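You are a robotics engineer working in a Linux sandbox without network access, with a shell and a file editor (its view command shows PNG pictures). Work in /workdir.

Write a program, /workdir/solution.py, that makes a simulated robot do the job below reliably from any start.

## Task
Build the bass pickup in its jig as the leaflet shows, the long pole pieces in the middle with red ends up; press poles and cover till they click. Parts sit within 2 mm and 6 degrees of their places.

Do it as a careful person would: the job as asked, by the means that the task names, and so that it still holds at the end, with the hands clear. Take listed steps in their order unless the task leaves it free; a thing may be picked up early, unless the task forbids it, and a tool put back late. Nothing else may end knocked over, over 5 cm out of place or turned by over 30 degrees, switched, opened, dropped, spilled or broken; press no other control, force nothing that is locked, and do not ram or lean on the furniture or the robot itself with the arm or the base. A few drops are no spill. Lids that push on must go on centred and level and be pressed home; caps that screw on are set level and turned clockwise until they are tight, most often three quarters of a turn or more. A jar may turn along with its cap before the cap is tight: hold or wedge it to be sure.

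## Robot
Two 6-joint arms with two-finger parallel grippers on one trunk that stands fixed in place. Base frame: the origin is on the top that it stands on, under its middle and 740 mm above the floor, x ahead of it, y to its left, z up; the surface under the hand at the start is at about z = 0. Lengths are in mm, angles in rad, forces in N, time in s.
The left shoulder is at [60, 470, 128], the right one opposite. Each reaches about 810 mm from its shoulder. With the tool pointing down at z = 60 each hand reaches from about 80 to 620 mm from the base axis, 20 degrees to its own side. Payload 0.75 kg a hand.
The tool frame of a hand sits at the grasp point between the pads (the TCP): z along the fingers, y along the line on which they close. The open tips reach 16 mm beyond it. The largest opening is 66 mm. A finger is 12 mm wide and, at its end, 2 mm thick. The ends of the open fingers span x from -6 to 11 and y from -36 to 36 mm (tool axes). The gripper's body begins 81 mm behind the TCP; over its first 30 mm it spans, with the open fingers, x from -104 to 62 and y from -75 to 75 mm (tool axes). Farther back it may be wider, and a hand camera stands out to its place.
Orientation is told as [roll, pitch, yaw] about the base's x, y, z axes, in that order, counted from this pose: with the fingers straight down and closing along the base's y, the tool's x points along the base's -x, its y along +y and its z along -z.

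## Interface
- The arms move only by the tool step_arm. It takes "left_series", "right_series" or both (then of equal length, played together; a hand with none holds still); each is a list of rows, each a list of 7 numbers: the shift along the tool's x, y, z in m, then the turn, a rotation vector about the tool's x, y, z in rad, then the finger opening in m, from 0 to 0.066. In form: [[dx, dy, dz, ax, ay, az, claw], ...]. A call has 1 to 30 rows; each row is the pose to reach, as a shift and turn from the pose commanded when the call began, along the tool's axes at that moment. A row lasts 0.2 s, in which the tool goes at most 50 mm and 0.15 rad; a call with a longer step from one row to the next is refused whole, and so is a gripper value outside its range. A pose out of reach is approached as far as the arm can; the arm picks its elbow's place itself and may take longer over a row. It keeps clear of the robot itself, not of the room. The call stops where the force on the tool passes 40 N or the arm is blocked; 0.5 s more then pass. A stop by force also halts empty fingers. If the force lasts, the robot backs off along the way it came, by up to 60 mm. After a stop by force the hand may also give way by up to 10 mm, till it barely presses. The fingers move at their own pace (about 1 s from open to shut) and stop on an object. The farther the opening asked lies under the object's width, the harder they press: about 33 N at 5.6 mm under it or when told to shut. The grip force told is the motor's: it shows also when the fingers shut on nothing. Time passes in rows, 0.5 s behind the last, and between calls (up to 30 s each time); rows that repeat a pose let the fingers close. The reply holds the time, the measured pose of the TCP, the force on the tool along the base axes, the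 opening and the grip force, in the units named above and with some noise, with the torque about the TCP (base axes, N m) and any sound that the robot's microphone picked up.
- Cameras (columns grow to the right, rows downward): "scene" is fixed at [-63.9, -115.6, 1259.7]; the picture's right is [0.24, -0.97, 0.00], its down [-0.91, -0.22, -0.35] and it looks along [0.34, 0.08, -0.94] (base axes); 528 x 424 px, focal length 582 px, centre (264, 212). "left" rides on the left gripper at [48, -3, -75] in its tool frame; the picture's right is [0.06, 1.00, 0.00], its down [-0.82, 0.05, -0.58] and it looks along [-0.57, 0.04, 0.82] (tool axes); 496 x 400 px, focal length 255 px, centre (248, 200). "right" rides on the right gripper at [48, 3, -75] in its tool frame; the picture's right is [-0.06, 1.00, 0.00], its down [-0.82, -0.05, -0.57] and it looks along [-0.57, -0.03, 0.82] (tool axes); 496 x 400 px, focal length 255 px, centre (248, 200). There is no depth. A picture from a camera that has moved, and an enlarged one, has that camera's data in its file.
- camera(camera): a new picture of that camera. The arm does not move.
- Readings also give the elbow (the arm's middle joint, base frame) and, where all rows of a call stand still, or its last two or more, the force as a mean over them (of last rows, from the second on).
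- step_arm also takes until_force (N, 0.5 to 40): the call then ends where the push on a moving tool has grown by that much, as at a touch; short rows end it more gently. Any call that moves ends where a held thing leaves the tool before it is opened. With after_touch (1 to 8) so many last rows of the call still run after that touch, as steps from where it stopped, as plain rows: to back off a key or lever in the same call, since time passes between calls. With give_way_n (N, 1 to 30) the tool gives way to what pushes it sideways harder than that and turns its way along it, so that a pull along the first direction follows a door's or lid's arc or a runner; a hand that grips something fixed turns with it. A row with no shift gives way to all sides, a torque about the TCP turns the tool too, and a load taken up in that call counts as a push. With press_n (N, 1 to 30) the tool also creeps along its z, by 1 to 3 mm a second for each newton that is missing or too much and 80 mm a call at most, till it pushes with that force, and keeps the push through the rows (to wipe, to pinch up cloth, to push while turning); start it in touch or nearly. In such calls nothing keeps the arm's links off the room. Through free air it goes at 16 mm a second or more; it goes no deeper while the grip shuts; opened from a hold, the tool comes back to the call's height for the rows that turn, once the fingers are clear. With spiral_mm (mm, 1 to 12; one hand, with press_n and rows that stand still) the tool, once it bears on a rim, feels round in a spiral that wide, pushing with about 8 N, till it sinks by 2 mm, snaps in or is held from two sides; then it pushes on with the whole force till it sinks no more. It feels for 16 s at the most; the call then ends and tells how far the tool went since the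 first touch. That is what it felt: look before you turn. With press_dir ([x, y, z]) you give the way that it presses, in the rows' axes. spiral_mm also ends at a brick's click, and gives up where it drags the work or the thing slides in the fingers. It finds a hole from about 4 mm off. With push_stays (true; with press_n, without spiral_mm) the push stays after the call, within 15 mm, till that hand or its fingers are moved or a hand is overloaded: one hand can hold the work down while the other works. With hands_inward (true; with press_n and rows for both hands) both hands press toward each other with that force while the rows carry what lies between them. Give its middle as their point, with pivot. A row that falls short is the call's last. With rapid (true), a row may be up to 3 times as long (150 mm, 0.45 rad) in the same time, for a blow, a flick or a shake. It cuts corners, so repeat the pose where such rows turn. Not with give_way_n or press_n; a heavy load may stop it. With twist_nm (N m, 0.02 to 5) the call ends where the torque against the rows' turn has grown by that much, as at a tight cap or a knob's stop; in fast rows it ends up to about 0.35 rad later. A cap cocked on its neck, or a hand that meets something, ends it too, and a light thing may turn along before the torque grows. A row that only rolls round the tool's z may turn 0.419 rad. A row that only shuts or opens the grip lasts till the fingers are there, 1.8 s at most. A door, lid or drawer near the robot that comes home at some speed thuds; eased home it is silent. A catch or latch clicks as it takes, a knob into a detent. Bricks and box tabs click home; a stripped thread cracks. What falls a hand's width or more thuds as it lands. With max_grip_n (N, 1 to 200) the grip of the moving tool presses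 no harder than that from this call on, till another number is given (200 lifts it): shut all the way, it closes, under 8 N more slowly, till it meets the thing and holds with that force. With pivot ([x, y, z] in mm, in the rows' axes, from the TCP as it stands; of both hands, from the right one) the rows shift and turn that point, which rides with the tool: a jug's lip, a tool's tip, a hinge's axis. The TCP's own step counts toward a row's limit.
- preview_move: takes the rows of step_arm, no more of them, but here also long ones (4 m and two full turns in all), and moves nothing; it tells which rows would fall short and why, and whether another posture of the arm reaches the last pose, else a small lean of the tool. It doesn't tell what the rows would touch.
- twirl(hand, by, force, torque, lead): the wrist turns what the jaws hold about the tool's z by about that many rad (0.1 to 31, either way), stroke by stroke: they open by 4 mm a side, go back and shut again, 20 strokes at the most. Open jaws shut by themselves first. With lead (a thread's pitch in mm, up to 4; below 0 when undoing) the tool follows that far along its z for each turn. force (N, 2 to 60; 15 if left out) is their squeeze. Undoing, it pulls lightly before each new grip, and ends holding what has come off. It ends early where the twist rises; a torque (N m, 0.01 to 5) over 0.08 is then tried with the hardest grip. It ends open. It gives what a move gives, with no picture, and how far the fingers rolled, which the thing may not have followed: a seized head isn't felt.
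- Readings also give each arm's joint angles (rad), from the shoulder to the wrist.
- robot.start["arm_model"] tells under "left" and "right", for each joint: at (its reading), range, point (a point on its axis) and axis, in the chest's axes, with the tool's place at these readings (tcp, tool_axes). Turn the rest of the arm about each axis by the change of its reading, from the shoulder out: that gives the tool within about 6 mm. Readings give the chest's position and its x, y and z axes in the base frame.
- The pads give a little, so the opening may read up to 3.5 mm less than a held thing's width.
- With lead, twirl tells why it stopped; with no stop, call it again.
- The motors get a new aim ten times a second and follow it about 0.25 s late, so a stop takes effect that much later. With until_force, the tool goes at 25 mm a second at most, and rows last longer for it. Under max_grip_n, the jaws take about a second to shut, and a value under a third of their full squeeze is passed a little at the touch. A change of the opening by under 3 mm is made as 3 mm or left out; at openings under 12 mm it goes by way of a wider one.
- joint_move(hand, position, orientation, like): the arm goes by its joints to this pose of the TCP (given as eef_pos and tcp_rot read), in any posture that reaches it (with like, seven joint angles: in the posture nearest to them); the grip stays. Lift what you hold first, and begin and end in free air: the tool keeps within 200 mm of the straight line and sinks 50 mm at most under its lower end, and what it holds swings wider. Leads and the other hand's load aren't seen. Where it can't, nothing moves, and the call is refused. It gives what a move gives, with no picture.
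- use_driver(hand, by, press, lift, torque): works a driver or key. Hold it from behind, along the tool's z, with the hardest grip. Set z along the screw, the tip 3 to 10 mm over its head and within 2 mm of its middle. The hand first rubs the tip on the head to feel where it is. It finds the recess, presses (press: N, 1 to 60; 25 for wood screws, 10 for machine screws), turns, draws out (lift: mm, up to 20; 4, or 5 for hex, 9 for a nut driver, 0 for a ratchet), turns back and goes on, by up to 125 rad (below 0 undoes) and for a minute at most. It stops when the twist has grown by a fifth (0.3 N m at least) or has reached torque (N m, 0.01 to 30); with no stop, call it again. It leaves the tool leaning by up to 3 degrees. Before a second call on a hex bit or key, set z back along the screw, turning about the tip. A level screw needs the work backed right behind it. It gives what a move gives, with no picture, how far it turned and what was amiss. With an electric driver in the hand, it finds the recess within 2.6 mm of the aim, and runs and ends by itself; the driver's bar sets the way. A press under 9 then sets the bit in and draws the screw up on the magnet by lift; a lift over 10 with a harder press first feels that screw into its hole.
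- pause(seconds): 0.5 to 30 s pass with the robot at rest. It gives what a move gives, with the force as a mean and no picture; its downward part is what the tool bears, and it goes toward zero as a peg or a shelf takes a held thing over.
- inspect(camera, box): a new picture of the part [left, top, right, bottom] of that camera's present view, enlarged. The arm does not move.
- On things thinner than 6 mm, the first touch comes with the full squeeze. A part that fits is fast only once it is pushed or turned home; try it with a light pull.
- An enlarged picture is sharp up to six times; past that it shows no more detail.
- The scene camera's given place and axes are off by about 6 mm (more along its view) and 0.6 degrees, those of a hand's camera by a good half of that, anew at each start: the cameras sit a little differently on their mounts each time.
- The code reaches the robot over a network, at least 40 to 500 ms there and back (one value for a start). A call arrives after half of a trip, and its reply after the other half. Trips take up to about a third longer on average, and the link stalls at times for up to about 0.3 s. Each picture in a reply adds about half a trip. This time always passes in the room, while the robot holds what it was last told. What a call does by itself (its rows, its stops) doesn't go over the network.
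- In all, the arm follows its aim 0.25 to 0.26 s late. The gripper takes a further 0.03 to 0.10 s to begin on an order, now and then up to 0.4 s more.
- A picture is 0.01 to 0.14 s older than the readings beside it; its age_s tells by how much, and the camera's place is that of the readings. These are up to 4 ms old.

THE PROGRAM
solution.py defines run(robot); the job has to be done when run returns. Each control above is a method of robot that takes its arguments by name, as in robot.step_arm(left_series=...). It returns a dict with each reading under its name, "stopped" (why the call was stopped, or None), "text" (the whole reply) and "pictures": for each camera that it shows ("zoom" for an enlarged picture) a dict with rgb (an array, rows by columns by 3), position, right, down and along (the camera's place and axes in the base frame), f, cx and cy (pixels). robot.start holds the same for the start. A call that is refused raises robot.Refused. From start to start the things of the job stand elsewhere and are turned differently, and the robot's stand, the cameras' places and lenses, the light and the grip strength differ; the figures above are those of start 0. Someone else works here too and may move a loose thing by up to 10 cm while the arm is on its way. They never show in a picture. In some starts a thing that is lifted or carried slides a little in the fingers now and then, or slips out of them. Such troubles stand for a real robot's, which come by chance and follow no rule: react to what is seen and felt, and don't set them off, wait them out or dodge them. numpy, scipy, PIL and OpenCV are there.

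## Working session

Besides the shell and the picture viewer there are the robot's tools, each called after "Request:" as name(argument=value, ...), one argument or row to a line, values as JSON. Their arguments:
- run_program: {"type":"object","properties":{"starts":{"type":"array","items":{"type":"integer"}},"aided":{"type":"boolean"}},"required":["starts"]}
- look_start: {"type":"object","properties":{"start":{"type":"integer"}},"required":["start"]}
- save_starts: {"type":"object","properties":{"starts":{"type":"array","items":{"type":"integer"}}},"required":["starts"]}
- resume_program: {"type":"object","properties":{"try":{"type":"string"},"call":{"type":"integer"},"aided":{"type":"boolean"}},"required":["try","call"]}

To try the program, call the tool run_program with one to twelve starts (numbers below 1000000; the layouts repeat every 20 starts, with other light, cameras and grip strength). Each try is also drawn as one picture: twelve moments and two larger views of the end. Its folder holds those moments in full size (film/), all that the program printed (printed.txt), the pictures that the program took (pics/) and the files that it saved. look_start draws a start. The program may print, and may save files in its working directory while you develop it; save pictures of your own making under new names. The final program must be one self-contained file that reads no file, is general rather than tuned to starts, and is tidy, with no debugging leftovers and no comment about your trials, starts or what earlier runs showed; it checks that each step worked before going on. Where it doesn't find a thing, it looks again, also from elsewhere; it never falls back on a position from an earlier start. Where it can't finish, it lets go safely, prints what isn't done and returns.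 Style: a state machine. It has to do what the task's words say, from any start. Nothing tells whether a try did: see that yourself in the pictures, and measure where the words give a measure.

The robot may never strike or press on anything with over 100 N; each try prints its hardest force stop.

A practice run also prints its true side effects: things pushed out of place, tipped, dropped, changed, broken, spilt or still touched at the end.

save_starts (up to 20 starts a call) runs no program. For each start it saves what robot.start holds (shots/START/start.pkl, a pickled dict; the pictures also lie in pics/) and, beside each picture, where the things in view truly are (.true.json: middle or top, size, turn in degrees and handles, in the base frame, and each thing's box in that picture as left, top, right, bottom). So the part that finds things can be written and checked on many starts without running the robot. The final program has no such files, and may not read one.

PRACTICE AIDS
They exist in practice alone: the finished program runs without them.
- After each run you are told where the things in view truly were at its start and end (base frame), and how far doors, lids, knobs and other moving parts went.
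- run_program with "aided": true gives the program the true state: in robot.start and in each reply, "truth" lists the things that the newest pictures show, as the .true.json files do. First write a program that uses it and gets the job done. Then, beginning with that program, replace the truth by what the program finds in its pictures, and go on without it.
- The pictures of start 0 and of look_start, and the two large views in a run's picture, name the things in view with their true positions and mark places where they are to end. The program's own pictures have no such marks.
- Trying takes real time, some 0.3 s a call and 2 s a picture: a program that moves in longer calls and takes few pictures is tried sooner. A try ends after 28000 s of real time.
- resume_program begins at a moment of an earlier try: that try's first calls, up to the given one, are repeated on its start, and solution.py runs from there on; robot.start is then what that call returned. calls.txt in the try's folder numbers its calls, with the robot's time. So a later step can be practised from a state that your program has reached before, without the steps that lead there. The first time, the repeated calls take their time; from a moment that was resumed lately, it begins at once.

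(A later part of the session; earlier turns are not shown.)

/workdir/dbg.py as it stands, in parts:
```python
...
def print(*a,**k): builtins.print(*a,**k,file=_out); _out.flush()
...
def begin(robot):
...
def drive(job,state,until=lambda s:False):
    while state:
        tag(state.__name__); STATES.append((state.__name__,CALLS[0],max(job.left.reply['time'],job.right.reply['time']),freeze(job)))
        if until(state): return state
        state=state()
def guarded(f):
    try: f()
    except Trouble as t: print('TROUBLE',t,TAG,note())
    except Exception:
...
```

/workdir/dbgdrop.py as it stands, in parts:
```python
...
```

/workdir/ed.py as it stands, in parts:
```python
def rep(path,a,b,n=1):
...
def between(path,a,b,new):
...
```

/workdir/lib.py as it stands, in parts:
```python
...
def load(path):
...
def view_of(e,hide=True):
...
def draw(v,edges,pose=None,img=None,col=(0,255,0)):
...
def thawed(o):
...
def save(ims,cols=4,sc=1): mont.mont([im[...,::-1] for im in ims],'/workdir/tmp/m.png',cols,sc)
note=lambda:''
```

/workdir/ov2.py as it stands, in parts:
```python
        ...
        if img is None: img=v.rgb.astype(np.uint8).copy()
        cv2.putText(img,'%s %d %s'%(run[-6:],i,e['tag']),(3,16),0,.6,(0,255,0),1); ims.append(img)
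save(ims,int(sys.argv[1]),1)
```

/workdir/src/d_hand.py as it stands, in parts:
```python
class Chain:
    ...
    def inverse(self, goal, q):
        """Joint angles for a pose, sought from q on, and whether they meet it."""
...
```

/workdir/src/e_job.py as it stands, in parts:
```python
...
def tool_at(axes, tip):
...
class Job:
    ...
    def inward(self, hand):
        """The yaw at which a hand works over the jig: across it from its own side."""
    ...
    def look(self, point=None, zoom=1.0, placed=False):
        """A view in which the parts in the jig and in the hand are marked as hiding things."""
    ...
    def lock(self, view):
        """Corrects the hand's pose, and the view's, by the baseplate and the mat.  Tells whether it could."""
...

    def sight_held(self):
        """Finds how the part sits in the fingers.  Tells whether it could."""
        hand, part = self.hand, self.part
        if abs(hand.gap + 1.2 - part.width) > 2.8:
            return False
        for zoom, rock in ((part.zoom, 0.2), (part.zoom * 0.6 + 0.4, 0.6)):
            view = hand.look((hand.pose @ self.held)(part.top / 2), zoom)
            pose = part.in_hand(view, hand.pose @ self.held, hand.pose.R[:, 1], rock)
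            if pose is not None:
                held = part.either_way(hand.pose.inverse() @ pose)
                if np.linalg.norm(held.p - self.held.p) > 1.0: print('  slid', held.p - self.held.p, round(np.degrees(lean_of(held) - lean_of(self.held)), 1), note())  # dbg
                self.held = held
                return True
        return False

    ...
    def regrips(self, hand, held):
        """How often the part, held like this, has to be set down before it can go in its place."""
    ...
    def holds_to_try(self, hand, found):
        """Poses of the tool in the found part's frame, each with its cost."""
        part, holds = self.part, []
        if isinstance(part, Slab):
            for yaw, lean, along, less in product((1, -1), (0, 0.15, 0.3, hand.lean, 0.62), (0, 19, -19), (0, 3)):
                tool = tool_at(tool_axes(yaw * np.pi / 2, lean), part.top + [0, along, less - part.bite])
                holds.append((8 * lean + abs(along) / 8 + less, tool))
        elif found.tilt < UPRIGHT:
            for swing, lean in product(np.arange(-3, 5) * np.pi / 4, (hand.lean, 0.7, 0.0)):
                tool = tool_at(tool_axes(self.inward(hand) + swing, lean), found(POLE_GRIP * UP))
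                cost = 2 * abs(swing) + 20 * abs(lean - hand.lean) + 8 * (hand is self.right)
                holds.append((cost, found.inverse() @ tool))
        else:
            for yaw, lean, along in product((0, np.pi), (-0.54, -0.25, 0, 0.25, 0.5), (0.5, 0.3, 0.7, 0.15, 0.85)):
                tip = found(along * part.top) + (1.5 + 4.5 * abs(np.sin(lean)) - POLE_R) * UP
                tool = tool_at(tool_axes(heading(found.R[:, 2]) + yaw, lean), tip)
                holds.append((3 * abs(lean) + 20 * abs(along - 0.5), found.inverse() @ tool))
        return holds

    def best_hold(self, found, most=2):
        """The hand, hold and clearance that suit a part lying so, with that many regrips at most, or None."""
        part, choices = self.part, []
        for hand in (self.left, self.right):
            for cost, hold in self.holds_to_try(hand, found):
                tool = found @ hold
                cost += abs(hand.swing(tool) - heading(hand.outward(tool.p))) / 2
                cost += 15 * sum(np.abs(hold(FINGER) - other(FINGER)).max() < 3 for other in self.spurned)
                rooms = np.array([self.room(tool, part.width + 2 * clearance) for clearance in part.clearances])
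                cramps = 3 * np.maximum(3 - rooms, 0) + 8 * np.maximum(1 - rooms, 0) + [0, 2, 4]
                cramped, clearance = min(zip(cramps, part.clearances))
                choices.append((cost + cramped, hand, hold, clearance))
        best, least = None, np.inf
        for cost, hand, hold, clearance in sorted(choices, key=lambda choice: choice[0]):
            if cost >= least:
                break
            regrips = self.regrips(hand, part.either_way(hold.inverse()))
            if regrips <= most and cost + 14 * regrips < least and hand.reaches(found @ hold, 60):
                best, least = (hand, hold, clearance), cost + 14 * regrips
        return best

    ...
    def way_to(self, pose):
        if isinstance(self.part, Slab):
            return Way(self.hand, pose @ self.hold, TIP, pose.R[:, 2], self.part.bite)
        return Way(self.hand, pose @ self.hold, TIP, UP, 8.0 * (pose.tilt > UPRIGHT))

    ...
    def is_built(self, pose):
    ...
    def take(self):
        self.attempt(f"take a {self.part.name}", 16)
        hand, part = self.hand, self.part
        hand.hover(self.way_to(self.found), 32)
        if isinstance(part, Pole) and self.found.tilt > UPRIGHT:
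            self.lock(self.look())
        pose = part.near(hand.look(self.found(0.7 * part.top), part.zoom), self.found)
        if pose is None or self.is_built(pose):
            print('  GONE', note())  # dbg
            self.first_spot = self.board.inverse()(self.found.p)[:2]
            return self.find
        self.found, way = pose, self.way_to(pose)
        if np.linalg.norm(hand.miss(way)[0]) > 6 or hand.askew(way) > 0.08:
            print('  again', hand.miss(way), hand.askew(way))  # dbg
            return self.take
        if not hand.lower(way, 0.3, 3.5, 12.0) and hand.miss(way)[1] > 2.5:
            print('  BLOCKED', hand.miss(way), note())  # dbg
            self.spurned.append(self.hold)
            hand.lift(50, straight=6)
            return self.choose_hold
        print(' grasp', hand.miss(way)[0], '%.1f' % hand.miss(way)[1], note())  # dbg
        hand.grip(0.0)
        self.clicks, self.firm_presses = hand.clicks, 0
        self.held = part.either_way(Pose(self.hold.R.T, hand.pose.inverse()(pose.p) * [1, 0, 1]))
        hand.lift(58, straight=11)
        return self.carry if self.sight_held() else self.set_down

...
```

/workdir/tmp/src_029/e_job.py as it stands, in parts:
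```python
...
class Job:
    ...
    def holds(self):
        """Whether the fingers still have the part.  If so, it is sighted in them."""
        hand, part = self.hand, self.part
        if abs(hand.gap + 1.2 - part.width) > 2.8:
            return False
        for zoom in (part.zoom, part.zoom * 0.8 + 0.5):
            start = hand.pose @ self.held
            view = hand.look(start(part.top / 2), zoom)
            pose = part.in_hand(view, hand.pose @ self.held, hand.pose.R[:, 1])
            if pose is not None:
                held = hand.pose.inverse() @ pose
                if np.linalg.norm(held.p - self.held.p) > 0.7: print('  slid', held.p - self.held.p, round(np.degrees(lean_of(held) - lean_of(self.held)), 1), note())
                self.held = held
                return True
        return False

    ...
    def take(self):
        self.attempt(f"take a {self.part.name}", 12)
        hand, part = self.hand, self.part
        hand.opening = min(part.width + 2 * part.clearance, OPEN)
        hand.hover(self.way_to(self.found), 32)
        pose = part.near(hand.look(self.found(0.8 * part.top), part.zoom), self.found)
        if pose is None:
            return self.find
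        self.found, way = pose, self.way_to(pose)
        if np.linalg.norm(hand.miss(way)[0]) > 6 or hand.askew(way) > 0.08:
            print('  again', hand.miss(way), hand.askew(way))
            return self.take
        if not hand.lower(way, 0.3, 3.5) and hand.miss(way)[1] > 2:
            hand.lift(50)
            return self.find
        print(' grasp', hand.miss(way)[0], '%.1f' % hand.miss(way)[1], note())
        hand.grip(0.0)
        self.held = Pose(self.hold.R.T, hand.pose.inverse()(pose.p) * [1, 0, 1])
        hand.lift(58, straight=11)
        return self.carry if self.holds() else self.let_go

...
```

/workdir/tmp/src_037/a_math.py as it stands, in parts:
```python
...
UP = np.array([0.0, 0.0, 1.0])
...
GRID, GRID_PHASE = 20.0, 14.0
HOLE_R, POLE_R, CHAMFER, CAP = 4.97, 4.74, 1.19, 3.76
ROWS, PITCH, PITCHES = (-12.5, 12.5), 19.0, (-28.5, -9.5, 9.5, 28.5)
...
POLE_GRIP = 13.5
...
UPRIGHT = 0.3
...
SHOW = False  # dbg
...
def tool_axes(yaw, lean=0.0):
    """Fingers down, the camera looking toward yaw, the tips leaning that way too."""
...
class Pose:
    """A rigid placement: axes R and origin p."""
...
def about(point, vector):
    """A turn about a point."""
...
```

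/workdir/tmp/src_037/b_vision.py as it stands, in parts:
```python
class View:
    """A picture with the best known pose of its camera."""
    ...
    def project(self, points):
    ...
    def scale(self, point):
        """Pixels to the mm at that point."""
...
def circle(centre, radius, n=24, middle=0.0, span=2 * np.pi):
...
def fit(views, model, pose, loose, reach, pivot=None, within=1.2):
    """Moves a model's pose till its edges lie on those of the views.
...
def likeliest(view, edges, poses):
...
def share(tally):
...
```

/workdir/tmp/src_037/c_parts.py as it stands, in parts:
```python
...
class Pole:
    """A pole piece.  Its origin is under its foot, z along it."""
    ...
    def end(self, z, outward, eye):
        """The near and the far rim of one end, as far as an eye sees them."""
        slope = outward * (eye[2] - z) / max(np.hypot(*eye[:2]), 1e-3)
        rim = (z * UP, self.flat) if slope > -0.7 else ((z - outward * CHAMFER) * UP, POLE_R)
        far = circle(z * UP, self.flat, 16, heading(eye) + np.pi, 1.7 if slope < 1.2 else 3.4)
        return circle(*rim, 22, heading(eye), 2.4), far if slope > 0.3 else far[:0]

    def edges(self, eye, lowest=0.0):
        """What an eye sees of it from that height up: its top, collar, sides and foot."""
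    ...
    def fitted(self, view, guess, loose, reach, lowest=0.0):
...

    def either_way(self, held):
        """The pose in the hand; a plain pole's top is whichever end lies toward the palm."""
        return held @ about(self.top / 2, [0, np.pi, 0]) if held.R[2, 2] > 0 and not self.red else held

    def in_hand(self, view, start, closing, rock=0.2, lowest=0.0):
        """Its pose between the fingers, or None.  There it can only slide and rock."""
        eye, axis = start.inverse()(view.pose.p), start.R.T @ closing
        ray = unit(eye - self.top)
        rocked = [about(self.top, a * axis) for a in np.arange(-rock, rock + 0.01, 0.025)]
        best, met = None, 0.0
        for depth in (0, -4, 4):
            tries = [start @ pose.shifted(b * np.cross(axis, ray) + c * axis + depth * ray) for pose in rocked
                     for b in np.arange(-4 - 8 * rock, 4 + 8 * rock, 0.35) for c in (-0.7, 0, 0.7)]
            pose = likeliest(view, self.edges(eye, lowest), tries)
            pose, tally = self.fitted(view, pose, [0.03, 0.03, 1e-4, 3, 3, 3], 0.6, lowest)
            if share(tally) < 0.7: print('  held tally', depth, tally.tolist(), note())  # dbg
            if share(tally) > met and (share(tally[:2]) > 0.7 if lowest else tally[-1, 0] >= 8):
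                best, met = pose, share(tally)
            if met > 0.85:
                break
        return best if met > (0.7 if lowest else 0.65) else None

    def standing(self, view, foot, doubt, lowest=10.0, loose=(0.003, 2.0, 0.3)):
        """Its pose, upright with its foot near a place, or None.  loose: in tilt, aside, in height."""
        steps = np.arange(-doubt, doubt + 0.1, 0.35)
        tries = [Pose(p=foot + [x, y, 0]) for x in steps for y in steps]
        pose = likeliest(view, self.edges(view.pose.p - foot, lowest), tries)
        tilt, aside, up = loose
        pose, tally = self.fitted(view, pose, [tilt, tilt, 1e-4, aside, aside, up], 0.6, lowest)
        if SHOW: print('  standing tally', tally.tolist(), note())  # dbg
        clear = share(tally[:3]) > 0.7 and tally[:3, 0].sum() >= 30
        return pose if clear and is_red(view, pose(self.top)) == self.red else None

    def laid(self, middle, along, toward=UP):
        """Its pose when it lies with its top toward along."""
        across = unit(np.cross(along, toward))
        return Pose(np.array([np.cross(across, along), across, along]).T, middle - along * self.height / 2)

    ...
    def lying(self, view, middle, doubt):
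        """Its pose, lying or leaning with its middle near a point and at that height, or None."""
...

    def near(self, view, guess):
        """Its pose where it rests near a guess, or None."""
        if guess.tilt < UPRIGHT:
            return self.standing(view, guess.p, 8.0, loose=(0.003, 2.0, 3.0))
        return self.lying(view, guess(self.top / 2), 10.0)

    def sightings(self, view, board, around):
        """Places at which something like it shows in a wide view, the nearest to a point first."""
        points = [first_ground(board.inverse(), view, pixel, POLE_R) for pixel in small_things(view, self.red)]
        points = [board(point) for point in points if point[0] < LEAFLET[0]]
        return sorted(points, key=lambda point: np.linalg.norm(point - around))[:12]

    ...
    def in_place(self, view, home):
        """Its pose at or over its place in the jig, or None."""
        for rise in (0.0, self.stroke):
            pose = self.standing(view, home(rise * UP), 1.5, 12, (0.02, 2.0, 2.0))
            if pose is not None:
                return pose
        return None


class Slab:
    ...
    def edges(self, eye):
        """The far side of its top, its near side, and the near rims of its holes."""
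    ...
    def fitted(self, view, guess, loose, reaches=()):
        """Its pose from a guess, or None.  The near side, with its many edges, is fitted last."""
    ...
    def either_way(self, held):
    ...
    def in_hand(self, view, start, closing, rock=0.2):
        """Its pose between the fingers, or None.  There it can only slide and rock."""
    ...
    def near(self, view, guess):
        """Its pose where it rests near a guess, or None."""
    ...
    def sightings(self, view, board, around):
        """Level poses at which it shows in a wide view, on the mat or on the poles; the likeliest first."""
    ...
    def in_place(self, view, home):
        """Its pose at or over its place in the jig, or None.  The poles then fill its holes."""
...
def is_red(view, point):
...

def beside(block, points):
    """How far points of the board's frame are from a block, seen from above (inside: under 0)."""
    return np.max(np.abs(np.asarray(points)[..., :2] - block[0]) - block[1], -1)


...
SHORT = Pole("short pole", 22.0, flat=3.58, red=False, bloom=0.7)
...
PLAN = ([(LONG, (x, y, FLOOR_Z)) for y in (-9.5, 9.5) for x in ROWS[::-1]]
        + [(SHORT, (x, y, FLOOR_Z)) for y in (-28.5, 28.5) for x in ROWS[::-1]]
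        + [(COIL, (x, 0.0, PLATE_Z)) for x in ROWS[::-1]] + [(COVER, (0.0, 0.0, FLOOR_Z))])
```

```bash
cd /workdir && python3 sm.py 039 | sed -E 's/t{3,}/t+/g'; for s in 41 53; do echo == $s; grep -E "PART|DROP|hold|SETDOWN|GONE|MISS|LOST|BLOCK|NOT THERE|TROUBLE" runs/039_start$s/dbg.txt | sed -E 's/^.*( DROP)/\1/' | cut -c1-110 | tail -32; done
```

```text
start40 0nSSLDD:9 1:8 2tLD:6 3:7 4mt+:8 5aaat+ALDD:15 6:10 7:8 ['DONE #228 t1993'] ['1993']
start41 0:10 1:9 2:10 3mL:7 4nt+SD ["TROUBLE too many tries to find a short pole ['find'] #172 t881"] ['881']
start45 0nt+D:8 1:6 2L:5 3a:6 4SLD:9 5:22 6:9 7:16 ['DONE #188 t1064'] ['1064']
start48 0manntLD:9 1:8 2:7 3:10 4:10 5 6m:11 7:7 ['DONE #157 t928'] ['928']
start52 0:5 1:12 2tSSLDD:14 3t+SD:11 4:6 5mt:7 6m:5 7:14 ['DONE #178 t1218'] ['1218']
start53 0:4 1:11 2t+ ["TROUBLE too many tries to take a long pole ['take'] #89 t715"] ['715']
== 41
 DROP high [ 9.78 -6.19 50.96] #58 t337
 LOST #59 t350
  NOT THERE #63 t353
 hold left lean 0.70 [ 0.   0.  13.5] 4.5 at [-5.07  4.66 32.55] tilt 0.1 #65 t356
  BLOCKED (array([-0.58, -0.62,  0.  ]), 5.358399677290933) #66 t363
 hold left lean 0.50 [-0.  -0.  13.5] 2.0 at [-4.89  6.51 31.66] tilt 0.1 #66 t363
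 MISS #72 t436
PART 4 short pole #83 t517
 hold left lean 0.50 [ 0.  -0.  13.5] 8.0 at [ 35.24 214.88  12.06] tilt 0.0 #85 t521
 DROP low [ 2.27 -0.83 17.63] #93 t567
  NOT THERE #98 t597
 hold right lean 1.03 [-0.93 -0.   11.  ] 2.0 at [ -8.07 -27.7   37.24] tilt 90.0 #101 t600
  GONE #103 t612
 hold right lean 1.03 [-0.93 -0.   11.  ] 2.0 at [ -8.13 -27.88  37.24] tilt 90.0 #106 t623
 SETDOWN [ -60.04 -216.27   33.43] lean 1.07 #110 t663
 hold right lean 0.30 [ 0.  -0.  13.5] 8.0 at [ -60.25 -200.45   12.  ] tilt 0.0 #111 t675
  GONE #112 t702
 hold right lean 0.40 [-1.29 -0.    9.31] 8.0 at [ -66.33 -203.53   13.3 ] tilt 37.5 #118 t712
  GONE #120 t725
 hold right lean 0.40 [-1.28  0.    9.3 ] 8.0 at [ -66.13 -203.51   13.26] tilt 37.1 #127 t738
  GONE #129 t751
 hold right lean 0.35 [-1.19 -0.    9.24] 8.0 at [ -66.18 -203.69   13.  ] tilt 34.1 #133 t760
  GONE #135 t773
 hold right lean 0.40 [-1.29  0.    9.31] 8.0 at [ -66.43 -203.78   13.3 ] tilt 37.5 #139 t783
  GONE #141 t795
 hold right lean 0.40 [-1.29 -0.    9.31] 8.0 at [ -66.27 -203.55   13.27] tilt 37.2 #147 t808
  GONE #149 t821
 hold right lean 0.30 [ 0.   0.  13.5] 8.0 at [ -60.68 -205.02   12.02] tilt 0.0 #163 t845
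  GONE #164 t859
 hold right lean 0.35 [-1.2  -0.    9.24] 8.0 at [ -66.25 -203.45   13.01] tilt 34.2 #170 t870
  GONE #172 t881
TROUBLE too many tries to find a short pole ['find'] #172 t881
== 53
 hold left lean 1.03 [-0.93 -0.   13.  ] 8.0 at [13.61  6.88 37.24] tilt 90.0 #55 t259
  BLOCKED (array([ 1.26, -0.08,  0.  ]), 12.765925328041618) #57 t269
 hold right lean -1.32 [-2.13 -0.   13.  ] 8.0 at [13.75  6.21 37.24] tilt 90.0 #57 t269
  BLOCKED (array([0.73, 1.25, 0.  ]), 7.315434106897001) #59 t308
 hold right lean 1.57 [-3.24  0.   13.  ] 8.0 at [14.22  5.61 37.24] tilt 90.0 #59 t308
  BLOCKED (array([0.55, 1.24, 0.  ]), 7.881459314681003) #61 t334
 hold right lean -1.07 [-1.08 -0.   13.  ] 8.0 at [13.84  5.81 37.24] tilt 90.0 #61 t334
  BLOCKED (array([2.21, 1.76, 0.  ]), 10.052268816294045) #63 t364
 hold right lean 1.32 [-2.13 -0.   13.  ] 8.0 at [13.97  5.62 37.24] tilt 90.0 #63 t364
  GONE #65 t395
 hold right lean 1.32 [-2.13 -0.   13.  ] 8.0 at [13.58  6.3  37.24] tilt 90.0 #67 t408
  GONE #69 t425
 hold right lean 1.32 [-2.13 -0.   13.  ] 8.0 at [13.73  5.24 37.24] tilt 90.0 #71 t437
  BLOCKED (array([1.02, 1.01, 0.  ]), 11.401029494717875) #73 t454
 hold right lean -1.57 [-3.24 -0.   13.  ] 8.0 at [13.5   5.26 37.24] tilt 90.0 #73 t454
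  BLOCKED (array([-0.68,  1.63,  0.  ]), 8.238894578265395) #75 t482
 hold left lean 1.03 [-0.93 -0.   13.  ] 8.0 at [13.98  5.54 37.24] tilt 90.0 #75 t482
  BLOCKED (array([ 0.75, -0.1 ,  0.  ]), 12.951072608620862) #77 t514
 hold right lean 1.82 [-2.13  0.   13.  ] 8.0 at [13.74  5.05 37.24] tilt 90.0 #77 t514
  BLOCKED (array([-2.09,  1.92,  0.  ]), 6.643685718431044) #79 t554
 hold right lean -1.32 [-2.13 -0.   13.  ] 8.0 at [13.95  5.78 37.24] tilt 90.0 #79 t554
  BLOCKED (array([0.73, 1.85, 0.  ]), 6.802668753054377) #81 t583
 hold left lean 1.03 [-0.93  0.    7.8 ] 4.5 at [14.33  5.73 37.24] tilt 90.0 #81 t583
  BLOCKED (array([1.85, 0.03, 0.  ]), 9.29174561569269) #83 t615
 hold right lean -1.82 [-2.13  0.   18.2 ] 8.0 at [14.22  5.06 37.24] tilt 90.0 #83 t615
  BLOCKED (array([ 0.12, -0.49,  0.  ]), 10.496337164608732) #85 t650
 hold left lean 1.03 [-0.93 -0.   18.2 ] 8.0 at [14.36  5.07 37.24] tilt 90.0 #85 t650
  BLOCKED (array([0.25, 1.29, 0.  ]), 17.016448081994533) #87 t683
 hold right lean -1.07 [-1.08 -0.    7.8 ] 2.0 at [13.9   5.39 37.24] tilt 90.0 #87 t683
  BLOCKED (array([1.92, 1.7 , 0.  ]), 4.024794176565408) #89 t715
 hold right lean -1.57 [-3.24  0.    7.8 ] 2.0 at [14.08  5.54 37.24] tilt 90.0 #89 t715
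TROUBLE too many tries to take a long pole ['take'] #89 t715
```

```bash
cd /workdir && cat > sh.py <<'P'
# sh.py cols RUN:idx,.. : raw pictures
from lib import *
import sys
ims=[]
for a in sys.argv[2:]:
    run,idx=a.split(':'); L=load('runs/'+run)
    for i in map(int,idx.split(',')):
        img=L[i]['rgb'].copy(); cv2.putText(img,'%s %d %s'%(run[-4:],i,L[i]['tag']),(3,16),0,.6,(0,255,0),1); ims.append(img)
save(ims,int(sys.argv[1]),0.8)
P
python3 sh.py 4 039_start41:111,117,119,162,163 039_start53:54,56,88; grep -E "PART|DROP|hold|SETDOWN|GONE|MISS|LOST|NOT THERE|TROUBLE" runs/039_start53/dbg.txt | sed -E 's/^.*( DROP)/\1/' | cut -c1-110 | sed -n '6,12p'
```

```text
PART 2 long pole #40 t191
 hold left lean 0.48 [ 0.  -0.  13.5] 8.0 at [ -9.6  214.83  12.07] tilt 0.1 #42 t194
 DROP low [ 2.4  -2.03 17.77] #48 t228
  NOT THERE #53 t257
 hold left lean 1.03 [-0.93 -0.   13.  ] 8.0 at [13.61  6.88 37.24] tilt 90.0 #55 t259
 hold right lean -1.32 [-2.13 -0.   13.  ] 8.0 at [13.75  6.21 37.24] tilt 90.0 #57 t269
 hold right lean 1.57 [-3.24  0.   13.  ] 8.0 at [14.22  5.61 37.24] tilt 90.0 #59 t308
```

View /workdir/tmp/m.png

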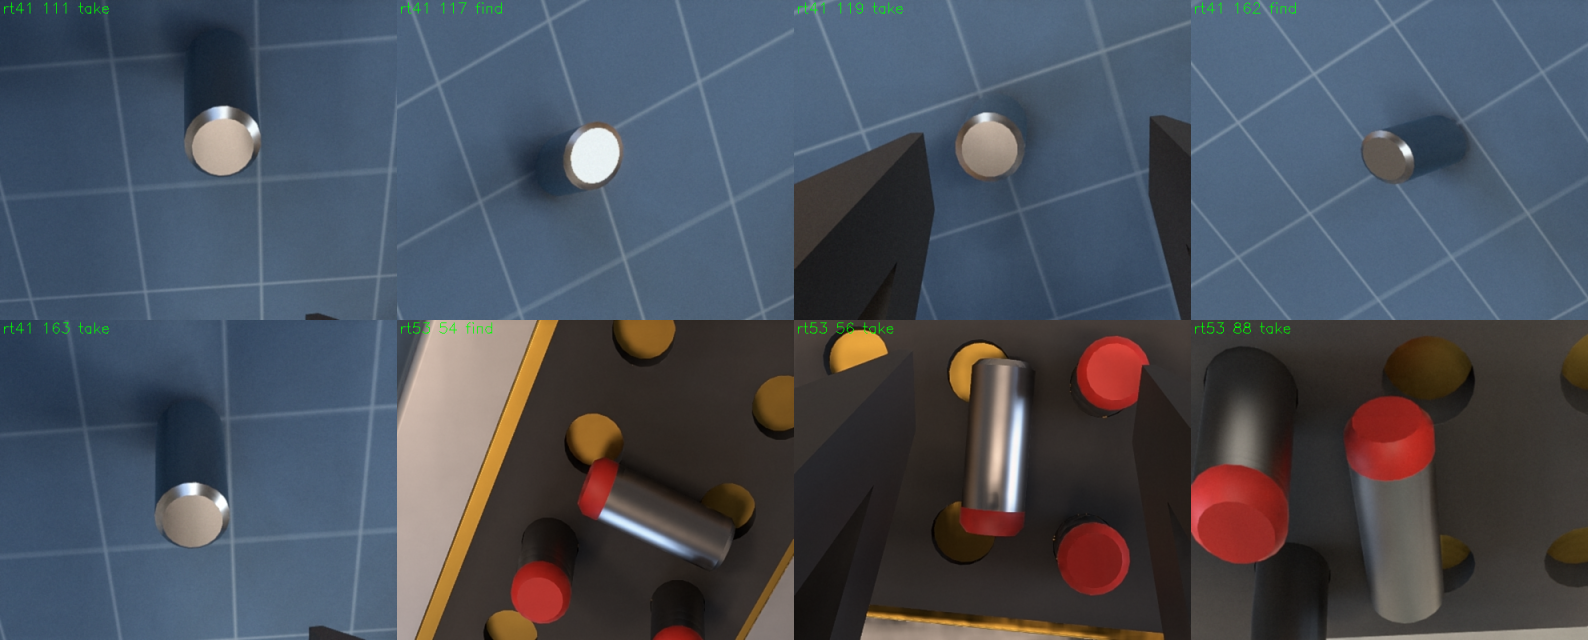

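```bash
cd /workdir && cat > t34.py <<'P'
import lib
from lib import *
lib.SHOW=True
L=load('runs/039_start41'); ims=[]
for i in (111,163,117,162):
    e=L[i]; v=view_of(e); b=e['board']; foot=b([-60.7,-205,12])
    steps=np.arange(-8,8.1,.35); part=SHORT
    pose=likeliest(v,part.edges(v.pose.p-foot,10),[Pose(p=foot+[x,y,0]) for x in steps for y in steps])
    p2,t=part.fitted(v,pose,[.003,.003,1e-4,2,2,3],.6,10)
    print(i,b.inverse()(pose.p),b.inverse()(p2.p),t.tolist(),'scale',v.scale(p2.p))
    img=draw(v,part.edges(pose.inverse()(v.pose.p),10),pose,col=(255,0,255)); img=draw(v,part.edges(p2.inverse()(v.pose.p),10),p2,img)
    c=v.project(p2(part.top/2+4*UP)).astype(int); ims.append(np.pad(img,((150,150),(150,150),(0,0)))[c[1]+30:c[1]+270,c[0]+50:c[0]+250])
save(ims,4,2)
P
python3 t34.py
```

```text
111 [ -63.06 -206.42   12.  ] [ -63.27 -205.8    11.5 ] [[0, 22], [14, 16], [24, 24], [16, 16], [0, 0]] scale 9.13744549394735
163 [ -59.63 -203.87   12.  ] [ -59.58 -204.81   13.85] [[1, 22], [12, 16], [24, 24], [16, 16], [0, 0]] scale 8.916846611599436
117 [ -60.65 -204.95   12.  ] [ -60.41 -205.08   12.98] [[0, 22], [0, 16], [24, 24], [14, 16], [0, 0]] scale 7.133194187240075
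162 [ -60.65 -204.95   12.  ] [ -60.71 -205.02   12.1 ] [[9, 22], [12, 16], [24, 24], [16, 16], [0, 0]] scale 6.296493646716192
```

View /workdir/tmp/m.png

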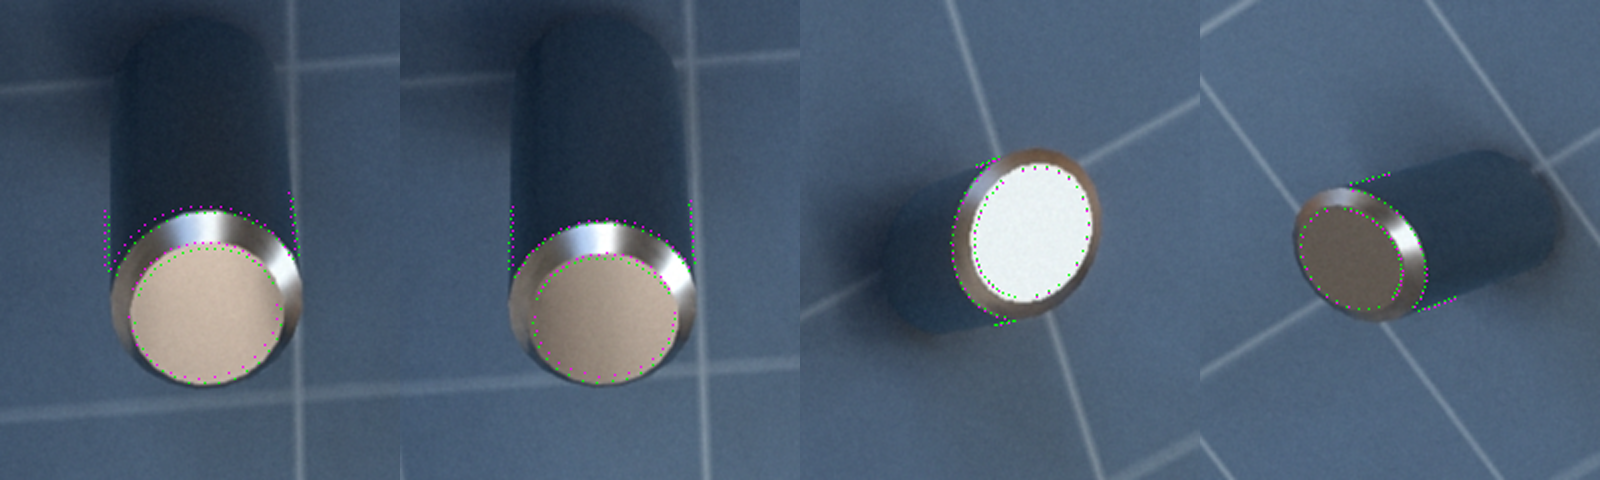

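```bash
cd /workdir && cat > t35.py <<'P'
# flat radius of the short poles' upper ends, in the 'check' close-ups
from lib import *
import sys
def flat_of(v,pose,part):
    out=[]
    for r in np.arange(3.4,4.1,.05):
        part.flat=r; p,t=part.fitted(v,pose,[.003,.003,1e-4,2,2,1],.4,10); 
        E=part.edges(p.inverse()(v.pose.p),10); p,t=fit([v],lambda eye:part.edges(eye,10),p,[.003,.003,1e-4,2,2,1],.3,part.top,0.6); out.append((share(t[:3]),r))
    part.flat=3.58; return max(out)
for run in sys.argv[1:]:
    L=load('runs/'+run); res={}
    for i,e in enumerate(L):
        if e['tag']=='check' and e['job']['part']=='__part__SHORT' and e['f']>1000:
            v=view_of(e); res[len(e['job']['built'])]=(i,v,e['board']@Pose(p=e['job']['place']))
    row=[]
    for k,(i,v,home) in res.items():
        p=SHORT.in_place(v,home)
        row.append('%d:%s'%(k,p and '%.2f r%.2f'%flat_of(v,p,SHORT)))
    print(run,row)
L=load('runs/039_start41')
for i,f in ((111,[-63.27,-205.8,11.5]),(163,[-59.58,-204.81,13.85]),(117,[-60.4,-205.08,12.98]),(162,[-60.7,-205,12.1])): print(flat_of(view_of(L[i]),Pose(p=L[i]['board'](f)),SHORT))
P
python3 t35.py 039_start40 039_start45 039_start52 039_start48; for s in 40 45; do grep -E "PART|DROP|hold|SETDOWN|GONE|MISS|LOST|NOT THERE|TROUBLE" runs/039_start$s/dbg.txt | sed -E 's/^.*( DROP)/\1/' | cut -c1-110 | sed -n '/PART 4/,/PART 6/p'; done
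```

```text
039_start40 ['4:0.85 r3.55', '5:0.94 r3.55', '6:0.94 r3.50', '7:0.95 r3.50']
039_start45 ['4:0.87 r3.55', '5:0.98 r3.50', '6:0.87 r3.55', '7:0.90 r3.50']
039_start52 ['4:0.85 r3.55', '5:0.94 r3.50', '6:0.95 r3.55', '7:0.97 r3.55']
039_start48 ['4:0.92 r3.55', '5:0.98 r3.55', '6:0.92 r3.50', '7:0.84 r3.50']
(np.float64(0.9838709677419355), np.float64(3.7999999999999985))
(np.float64(0.967741935483871), np.float64(3.7999999999999985))
(np.float64(1.0), np.float64(3.8499999999999983))
(np.float64(0.9193548387096774), np.float64(3.7499999999999987))
PART 4 short pole #105 t976
 hold left lean 0.48 [ 0.  -0.  13.5] 8.0 at [ 35.39 214.86  12.06] tilt 0.0 #108 t980
 MISS #115 t1054
PART 5 short pole #126 t1132
 hold left lean 0.48 [-0.  -0.  13.5] 8.0 at [ -9.62 172.86  12.14] tilt 0.0 #129 t1137
 DROP low [ 2.58 -0.77 17.39] #135 t1185
  NOT THERE #140 t1228
 hold right lean 1.81 [-1.05 -0.    3.02] 8.0 at [-15.14 -31.07  36.57] tilt 75.1 #142 t1231
  GONE #144 t1249
 hold right lean 0.42 [-0.76  0.   10.47] 2.0 at [  0.92 -19.75  35.23] tilt 54.9 #146 t1261
  GONE #148 t1281
 hold right lean 1.81 [-1.05 -0.    3.02] 8.0 at [-15.14 -31.09  36.56] tilt 75.0 #150 t1297
  GONE #154 t1327
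 hold right lean 1.53 [-2.04 -0.    2.68] 8.0 at [-15.77 -29.97  36.46] tilt 73.1 #156 t1339
 LOST #160 t1367
  NOT THERE #164 t1398
 hold right lean 2.07 [-1.08  0.    6.6 ] 8.0 at [-14.36 -30.07  37.24] tilt 90.0 #166 t1409
 SETDOWN [ -59.93 -207.88   30.09] lean -1.04 #170 t1456
 hold right lean -2.11 [-0.93 -0.   11.  ] 8.0 at [ -60.2  -189.36   16.74] tilt 90.0 #171 t1469
  GONE #175 t1523
 hold right lean 1.03 [-0.93  0.   11.  ] 8.0 at [ -60.24 -208.14   16.74] tilt 90.0 #177 t1533
  GONE #179 t1546
 hold right lean 1.03 [-0.93  0.   11.  ] 8.0 at [   6.72 -213.74   16.74] tilt 90.0 #182 t1553
 SETDOWN [ -60.06 -211.35   32.45] lean 1.03 #186 t1601
 hold right lean 0.30 [ 0.  -0.  13.5] 8.0 at [ -60.67 -200.63   12.  ] tilt 0.0 #187 t1615
PART 6 short pole #199 t1751
PART 4 short pole #103 t596
 hold left lean 0.30 [-0.   0.  13.5] 8.0 at [ -9.62 172.96  12.12] tilt 0.0 #105 t599
 DROP way [-20.68 199.91  40.33] #107 t627
 LOST #108 t637
  NOT THERE #112 t640
 hold left lean -2.11 [-0.93  0.   11.  ] 8.0 at [-19.39 109.23  26.74] tilt 90.0 #116 t645
 SETDOWN [-80.05 211.52  34.39] lean 1.00 #120 t680
 hold left lean 0.30 [ 0.   0.  13.5] 8.0 at [-79.64 199.76  12.  ] tilt 0.0 #121 t690
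PART 5 short pole #137 t794
 hold left lean 0.30 [ 0.  -0.  13.5] 8.0 at [ 80.08 131.18  12.01] tilt 0.0 #140 t797
PART 6 short pole #152 t879
```

```bash
cd /workdir && python3 - <<'P'
from ed import *
rep('src/a_math.py','HOLE_R, POLE_R, CHAMFER, CAP = 4.97, 4.74, 1.19, 3.76','HOLE_R, POLE_R, FOOT_R, CHAMFER, CAP = 4.97, 4.74, 3.8, 1.19, 3.76')
rep('src/c_parts.py','''        rim = (z * UP, self.flat) if slope > -0.7 else ((z - outward * CHAMFER) * UP, POLE_R)
        far = circle(z * UP, self.flat, 16,''','''        flat = self.flat if outward > 0 else FOOT_R
        rim = (z * UP, flat) if slope > -0.7 else ((z - outward * CHAMFER) * UP, POLE_R)
        far = circle(z * UP, flat, 16,''')
between('src/c_parts.py','''    def either_way(self, held):
        """The pose in the hand''','''    def in_hand(self, view, start, closing, rock=0.2, lowest''','')
rep('src/c_parts.py','''    def either_way(self, held):
        return held

''','')
between('src/c_parts.py','    def standing(self','    def laid(self','''    def upright(self, view, foot, doubt, lowest, loose):
        """How well it fits, and its pose, upright with its foot near a place.  loose: in tilt, aside, in height."""
        steps = np.arange(-doubt, doubt + 0.1, 0.35)
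        tries = [Pose(p=foot + [x, y, 0]) for x in steps for y in steps]
        pose = likeliest(view, self.edges(view.pose.p - foot, lowest), tries)
        tilt, aside, up = loose
        pose, tally = self.fitted(view, pose, [tilt, tilt, 1e-4, aside, aside, up], 0.6, lowest)
        if SHOW: print('  standing tally', tally.tolist(), note())  # dbg
        return share(tally[:3]) * (tally[:3, 0].sum() >= 30 and is_red(view, pose(self.top)) == self.red), pose

    def standing(self, view, base, doubt, rise=0.3):
        """Its pose where it stands near a place, or None.  A plain pole on its head shows a wider end."""
        met, pose = self.upright(view, base, doubt, 10.0, (0.003, 2.0, rise))
        if not self.red and met < 0.8:
            upturned = Pole(self.name, self.height, FOOT_R, False, self.bloom)
            better, other = upturned.upright(view, base, doubt, 10.0, (0.003, 2.0, rise))
            if better > max(met + 0.15, 0.8):
                return other @ about(self.top / 2, [0, np.pi, 0])
        return pose if met > 0.7 else None

''')
between('src/c_parts.py','''    def near(self, view, guess):
        """Its pose where it rests near a guess, or None."""
        if guess.tilt''','    def sightings(self, view, board, around):\n        """Places','''    def near(self, view, guess):
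        """Its pose where it rests near a guess, or None.  A lying plain pole doesn't show which end is its top."""
        middle = guess(self.top / 2)
        if on_end(guess):
            return self.standing(view, middle - self.top / 2, 8.0, 3.0)
        pose = self.lying(view, middle, 10.0)
        if pose is None or self.red or pose.R[:, 2] @ guess.R[:, 2] > 0:
            return pose
        return self.laid(pose(self.top / 2), -pose.R[:, 2])

''')
rep('src/c_parts.py','''            pose = self.standing(view, home(rise * UP), 1.5, 12, (0.02, 2.0, 2.0))
            if pose is not None:
                return pose
''','''            met, pose = self.upright(view, home(rise * UP), 1.5, 12.0, (0.02, 2.0, 2.0))
            if met > 0.7:
                return pose
''')
rep('src/c_parts.py','''def beside(block, points):''','''def on_end(pose):
    return abs(pose.R[2, 2]) > np.cos(UPRIGHT)


def beside(block, points):''')
rep('src/e_job.py','held = part.either_way(hand.pose.inverse() @ pose)','held = hand.pose.inverse() @ pose')
rep('src/e_job.py','self.regrips(hand, part.either_way(hold.inverse()))','self.regrips(hand, hold.inverse())')
rep('src/e_job.py','self.held = part.either_way(Pose(self.hold.R.T, hand.pose.inverse()(pose.p) * [1, 0, 1]))','self.held = Pose(self.hold.R.T, hand.pose.inverse()(pose.p) * [1, 0, 1])')
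rep('src/e_job.py','''        elif found.tilt < UPRIGHT:
            for swing, lean in product(np.arange(-3, 5) * np.pi / 4, (hand.lean, 0.7, 0.0)):
                tool = tool_at(tool_axes(self.inward(hand) + swing, lean), found(POLE_GRIP * UP))
                cost = 2 * abs(swing) + 20 * abs(lean - hand.lean) + 8 * (hand is self.right)
''','''        elif on_end(found):
            leans = (hand.lean, 0.7, 0.0) if found.tilt < UPRIGHT else (1.0, 0.7, -0.5)
            for swing, lean in product(np.arange(-3, 5) * np.pi / 4, leans):
                tip = found(part.top / 2) + POLE_GRIP * UP - part.top / 2
                tool = tool_at(tool_axes(self.inward(hand) + swing, lean), tip)
                cost = 2 * abs(swing) + 20 * abs(lean - leans[0]) + 8 * (hand is self.right)
''')
rep('src/e_job.py','''        self.found, way = pose, self.way_to(pose)
''','''        turned_over = pose.R[:, 2] @ self.found.R[:, 2] < 0.7
        self.found, way = pose, self.way_to(pose)
        if turned_over:
            return self.choose_hold
''')
rep('src/e_job.py','''        if isinstance(part, Pole) and self.found.tilt > UPRIGHT:
''','''        if isinstance(part, Pole) and not on_end(self.found):
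''')
rep('src/e_job.py','TIP, UP, 8.0 * (pose.tilt > UPRIGHT))','TIP, UP, 0.0 if on_end(pose) else 8.0)')
P
grep -n "either_way" src/*.py; cat > t36.py <<'P'
# upright against upturned fit for short poles seen in 'take'
from lib import *
import sys
UPT=Pole('u',22.0,FOOT_R,False,.7); R=[]
for d in sorted(glob.glob('runs/03[4679]_start*')):
    L=load(d)
    for i,e in enumerate(L):
        if e['tag']=='take' and e['job']['part']=='__part__SHORT' and e['job']['held'] is None and e['f']>1000:
            g=thawed(e['job']['found'])
            if g.tilt>.3: continue
            v=view_of(e); a,b=(p.upright(v,g.p,8.0,10.0,(.003,2,3))[0] for p in (SHORT,UPT)); R.append((a,b))
            if a<.82 or b>a-.1: print(d,i,'%.2f %.2f'%(a,b))
R=np.array(R); print(len(R),np.percentile(R,[0,5,50,95,100],axis=0).T)
P
python3 t36.py
```

```text
runs/037_start118 88 0.00 0.00
runs/037_start118 92 0.00 0.00
runs/037_start118 95 0.00 0.00
runs/037_start118 98 0.00 0.00
runs/039_start41 111 0.61 1.00
runs/039_start41 163 0.60 1.00
128 [[0.   0.85 0.97 1.   1.  ]
 [0.   0.   0.65 0.66 1.  ]]
```

```bash
cd /workdir && sed -n '/PART 2/,/PART 6/p' runs/037_start118/dbg.txt | grep -vE "aim|placed|top|CLICK" | cut -c1-150; python3 sh.py 4 037_start118:86,87,88,92
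```

```text
PART 2 long pole #40 t217
 hold left lean 0.60 [-0.   0.  13.5] 8.0 at [ -9.46 214.83  12.08] tilt 0.1 #42 t221
  again (array([-5.54,  4.42,  0.  ]), 30.89769260430809) 0.008133093719965739
1.0/5  grasp [-0.3  -0.16  0.  ] -1.0 #44 t241
 hover [-2.26 -0.31  0.  ] 26.9 askew 0.020 #47 t267
PART 3 long pole #55 t323
 hold left lean 0.60 [-0.  -0.  13.5] 8.0 at [ 79.87 214.92  12.  ] tilt 0.1 #57 t327
  again (array([-6.73,  2.5 ,  0.  ]), 29.479010184522835) 0.008673424602693368
 grasp [-0.16 -0.19  0.  ] 0.6 #59 t352
 hover [-3.93  1.36  0.  ] 25.5 askew 0.028 #62 t380
PART 4 short pole #70 t437
 hold left lean 0.60 [-0.   0.  13.5] 8.0 at [ 35.29 214.82  12.05] tilt 0.0 #72 t441
  again (array([-6.24,  3.19,  0.  ]), 29.128019082428903) 0.0031043676112368595
 grasp [ 0.59 -0.99  0.  ] -0.3 #74 t464
 hover [ 0.4  -2.21  0.  ] 18.8 askew 0.037 #77 t489
PART 5 short pole #85 t538
 hold left lean 0.60 [-0.   0.  13.5] 8.0 at [ -9.75 172.95  12.13] tilt 0.0 #88 t542
  GONE #89 t554
 hold left lean 0.60 [ 0.   0.  13.5] 8.0 at [ -9.48 173.05  12.11] tilt 0.0 #92 t559
  GONE #93 t572
 hold left lean 0.60 [-0.   0.  13.5] 8.0 at [ -9.6  173.04  12.09] tilt 0.0 #95 t576
  GONE #96 t587
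 hold left lean 0.60 [-0.   0.  13.5] 8.0 at [ -9.59 172.97  12.1 ] tilt 0.0 #98 t592
  GONE #99 t604
 hold left lean 0.60 [ 0.   0.  13.5] 8.0 at [ -9.58 172.94  12.09] tilt 0.0 #102 t609
  again (array([-5.99,  4.47,  0.  ]), 30.11364277277317) 0.002595949642468099
-1.3/5 -0.1/5  grasp [-0.21 -0.36  0.  ] 0.1 #104 t632
 hover [-2.77 -0.74  0.  ] 24.4 askew 0.024 #107 t658
PART 6 short pole #115 t727
```

View /workdir/tmp/m.png

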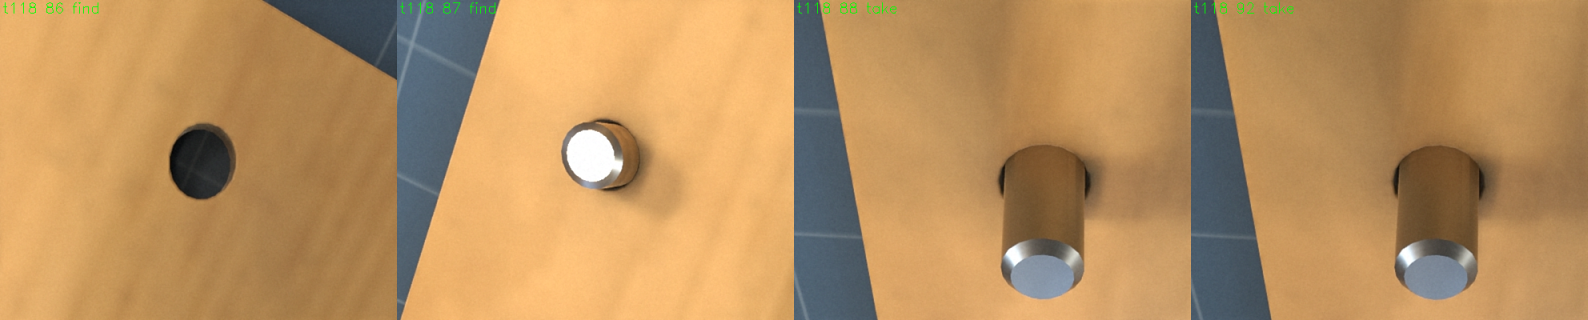

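```bash
cd /workdir && python3 - <<'P'
from ed import *
rep('src/c_parts.py','''        middle = guess(self.top / 2)
        if on_end(guess):
            return self.standing(view, middle - self.top / 2, 8.0, 3.0)
        pose = self.lying(view, middle, 10.0)
''','''        middle = guess(self.top / 2)
        doubt = 0.16 * view.size[0] / view.scale(middle)
        if on_end(guess):
            return self.standing(view, middle - self.top / 2, doubt, 3.0)
        pose = self.lying(view, middle, doubt + 1)
''')
rep('src/e_job.py','''        if isinstance(part, Pole) and not on_end(self.found):
            self.lock(self.look())
        pose = part.near(hand.look(self.found(0.7 * part.top), part.zoom), self.found)
        if pose is None or self.is_built(pose):
''','''        pose = self.sight_found()
        if pose is None:
''')
rep('src/e_job.py','''    def sight_held(self):''','''    def sight_found(self):
        """The pose of the part that the hand hovers over, or None where it is gone."""
        part = self.part
        if isinstance(part, Pole) and not on_end(self.found):
            self.lock(self.look())
        for zoom in (part.zoom, part.zoom * 0.4 + 0.6):
            pose = part.near(self.hand.look(self.found(0.7 * part.top), zoom), self.found)
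            if pose is not None and not self.is_built(pose):
                return pose
        return None

    def sight_held(self):''')
P
cat > t37.py <<'P'
import lib,time
from lib import *
L=load('runs/037_start118')
for i in (88,92):
    e=L[i]; v=view_of(e); g=thawed(e['job']['found']); print('doubt',0.16*v.size[0]/v.scale(g.p+11*UP))
    # imitate the wider look: pad and shrink
    k=2.4/4.5; img=cv2.resize(e['rgb'],None,fx=k,fy=k,interpolation=cv2.INTER_AREA); h,w=img.shape[:2]; t,l=(400-h)//2,(496-w)//2
    img=cv2.copyMakeBorder(img,t,400-h-t,l,496-w-l,cv2.BORDER_REPLICATE)
    v2=View(dict(rgb=img,f=e['f']*k,cx=e['cx']*k+l,cy=e['cy']*k+t),e['cam']); t0=time.time()
    p,q=SHORT.near(v,g),SHORT.near(v2,g); print(p and p.p-g.p,q and (q.p-g.p,q.tilt),time.time()-t0)
P
python3 t37.py
```

```text
doubt 7.121918748361525
None (array([ 6.19, -7.  ,  2.45]), 0.001099029116753848) 0.21369385719299316
doubt 7.1171810055017914
None (array([ 6.04, -7.13,  2.42]), 0.0010939591883823419) 0.18708491325378418
```

```bash
cd /workdir && sed -i 's/doubt = 0.16 \* view/doubt = 0.19 * view/' src/c_parts.py && cat > dbgd3.py <<'P'
PARTS=lambda rng:[4,5,6,7]
WHEN=['way','lift','way']
def run(robot):
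    job,state=begin(robot)
    job.built=list(PLAN[:4])
    guarded(lambda: (drive(job,state,lambda s: len(job.built)>=8),print('DONE',note())))
    guarded(job.wind_up)
P
./build.sh dbg.py dbgdrop.py dbgd3.py
```

```text
(no output)
```

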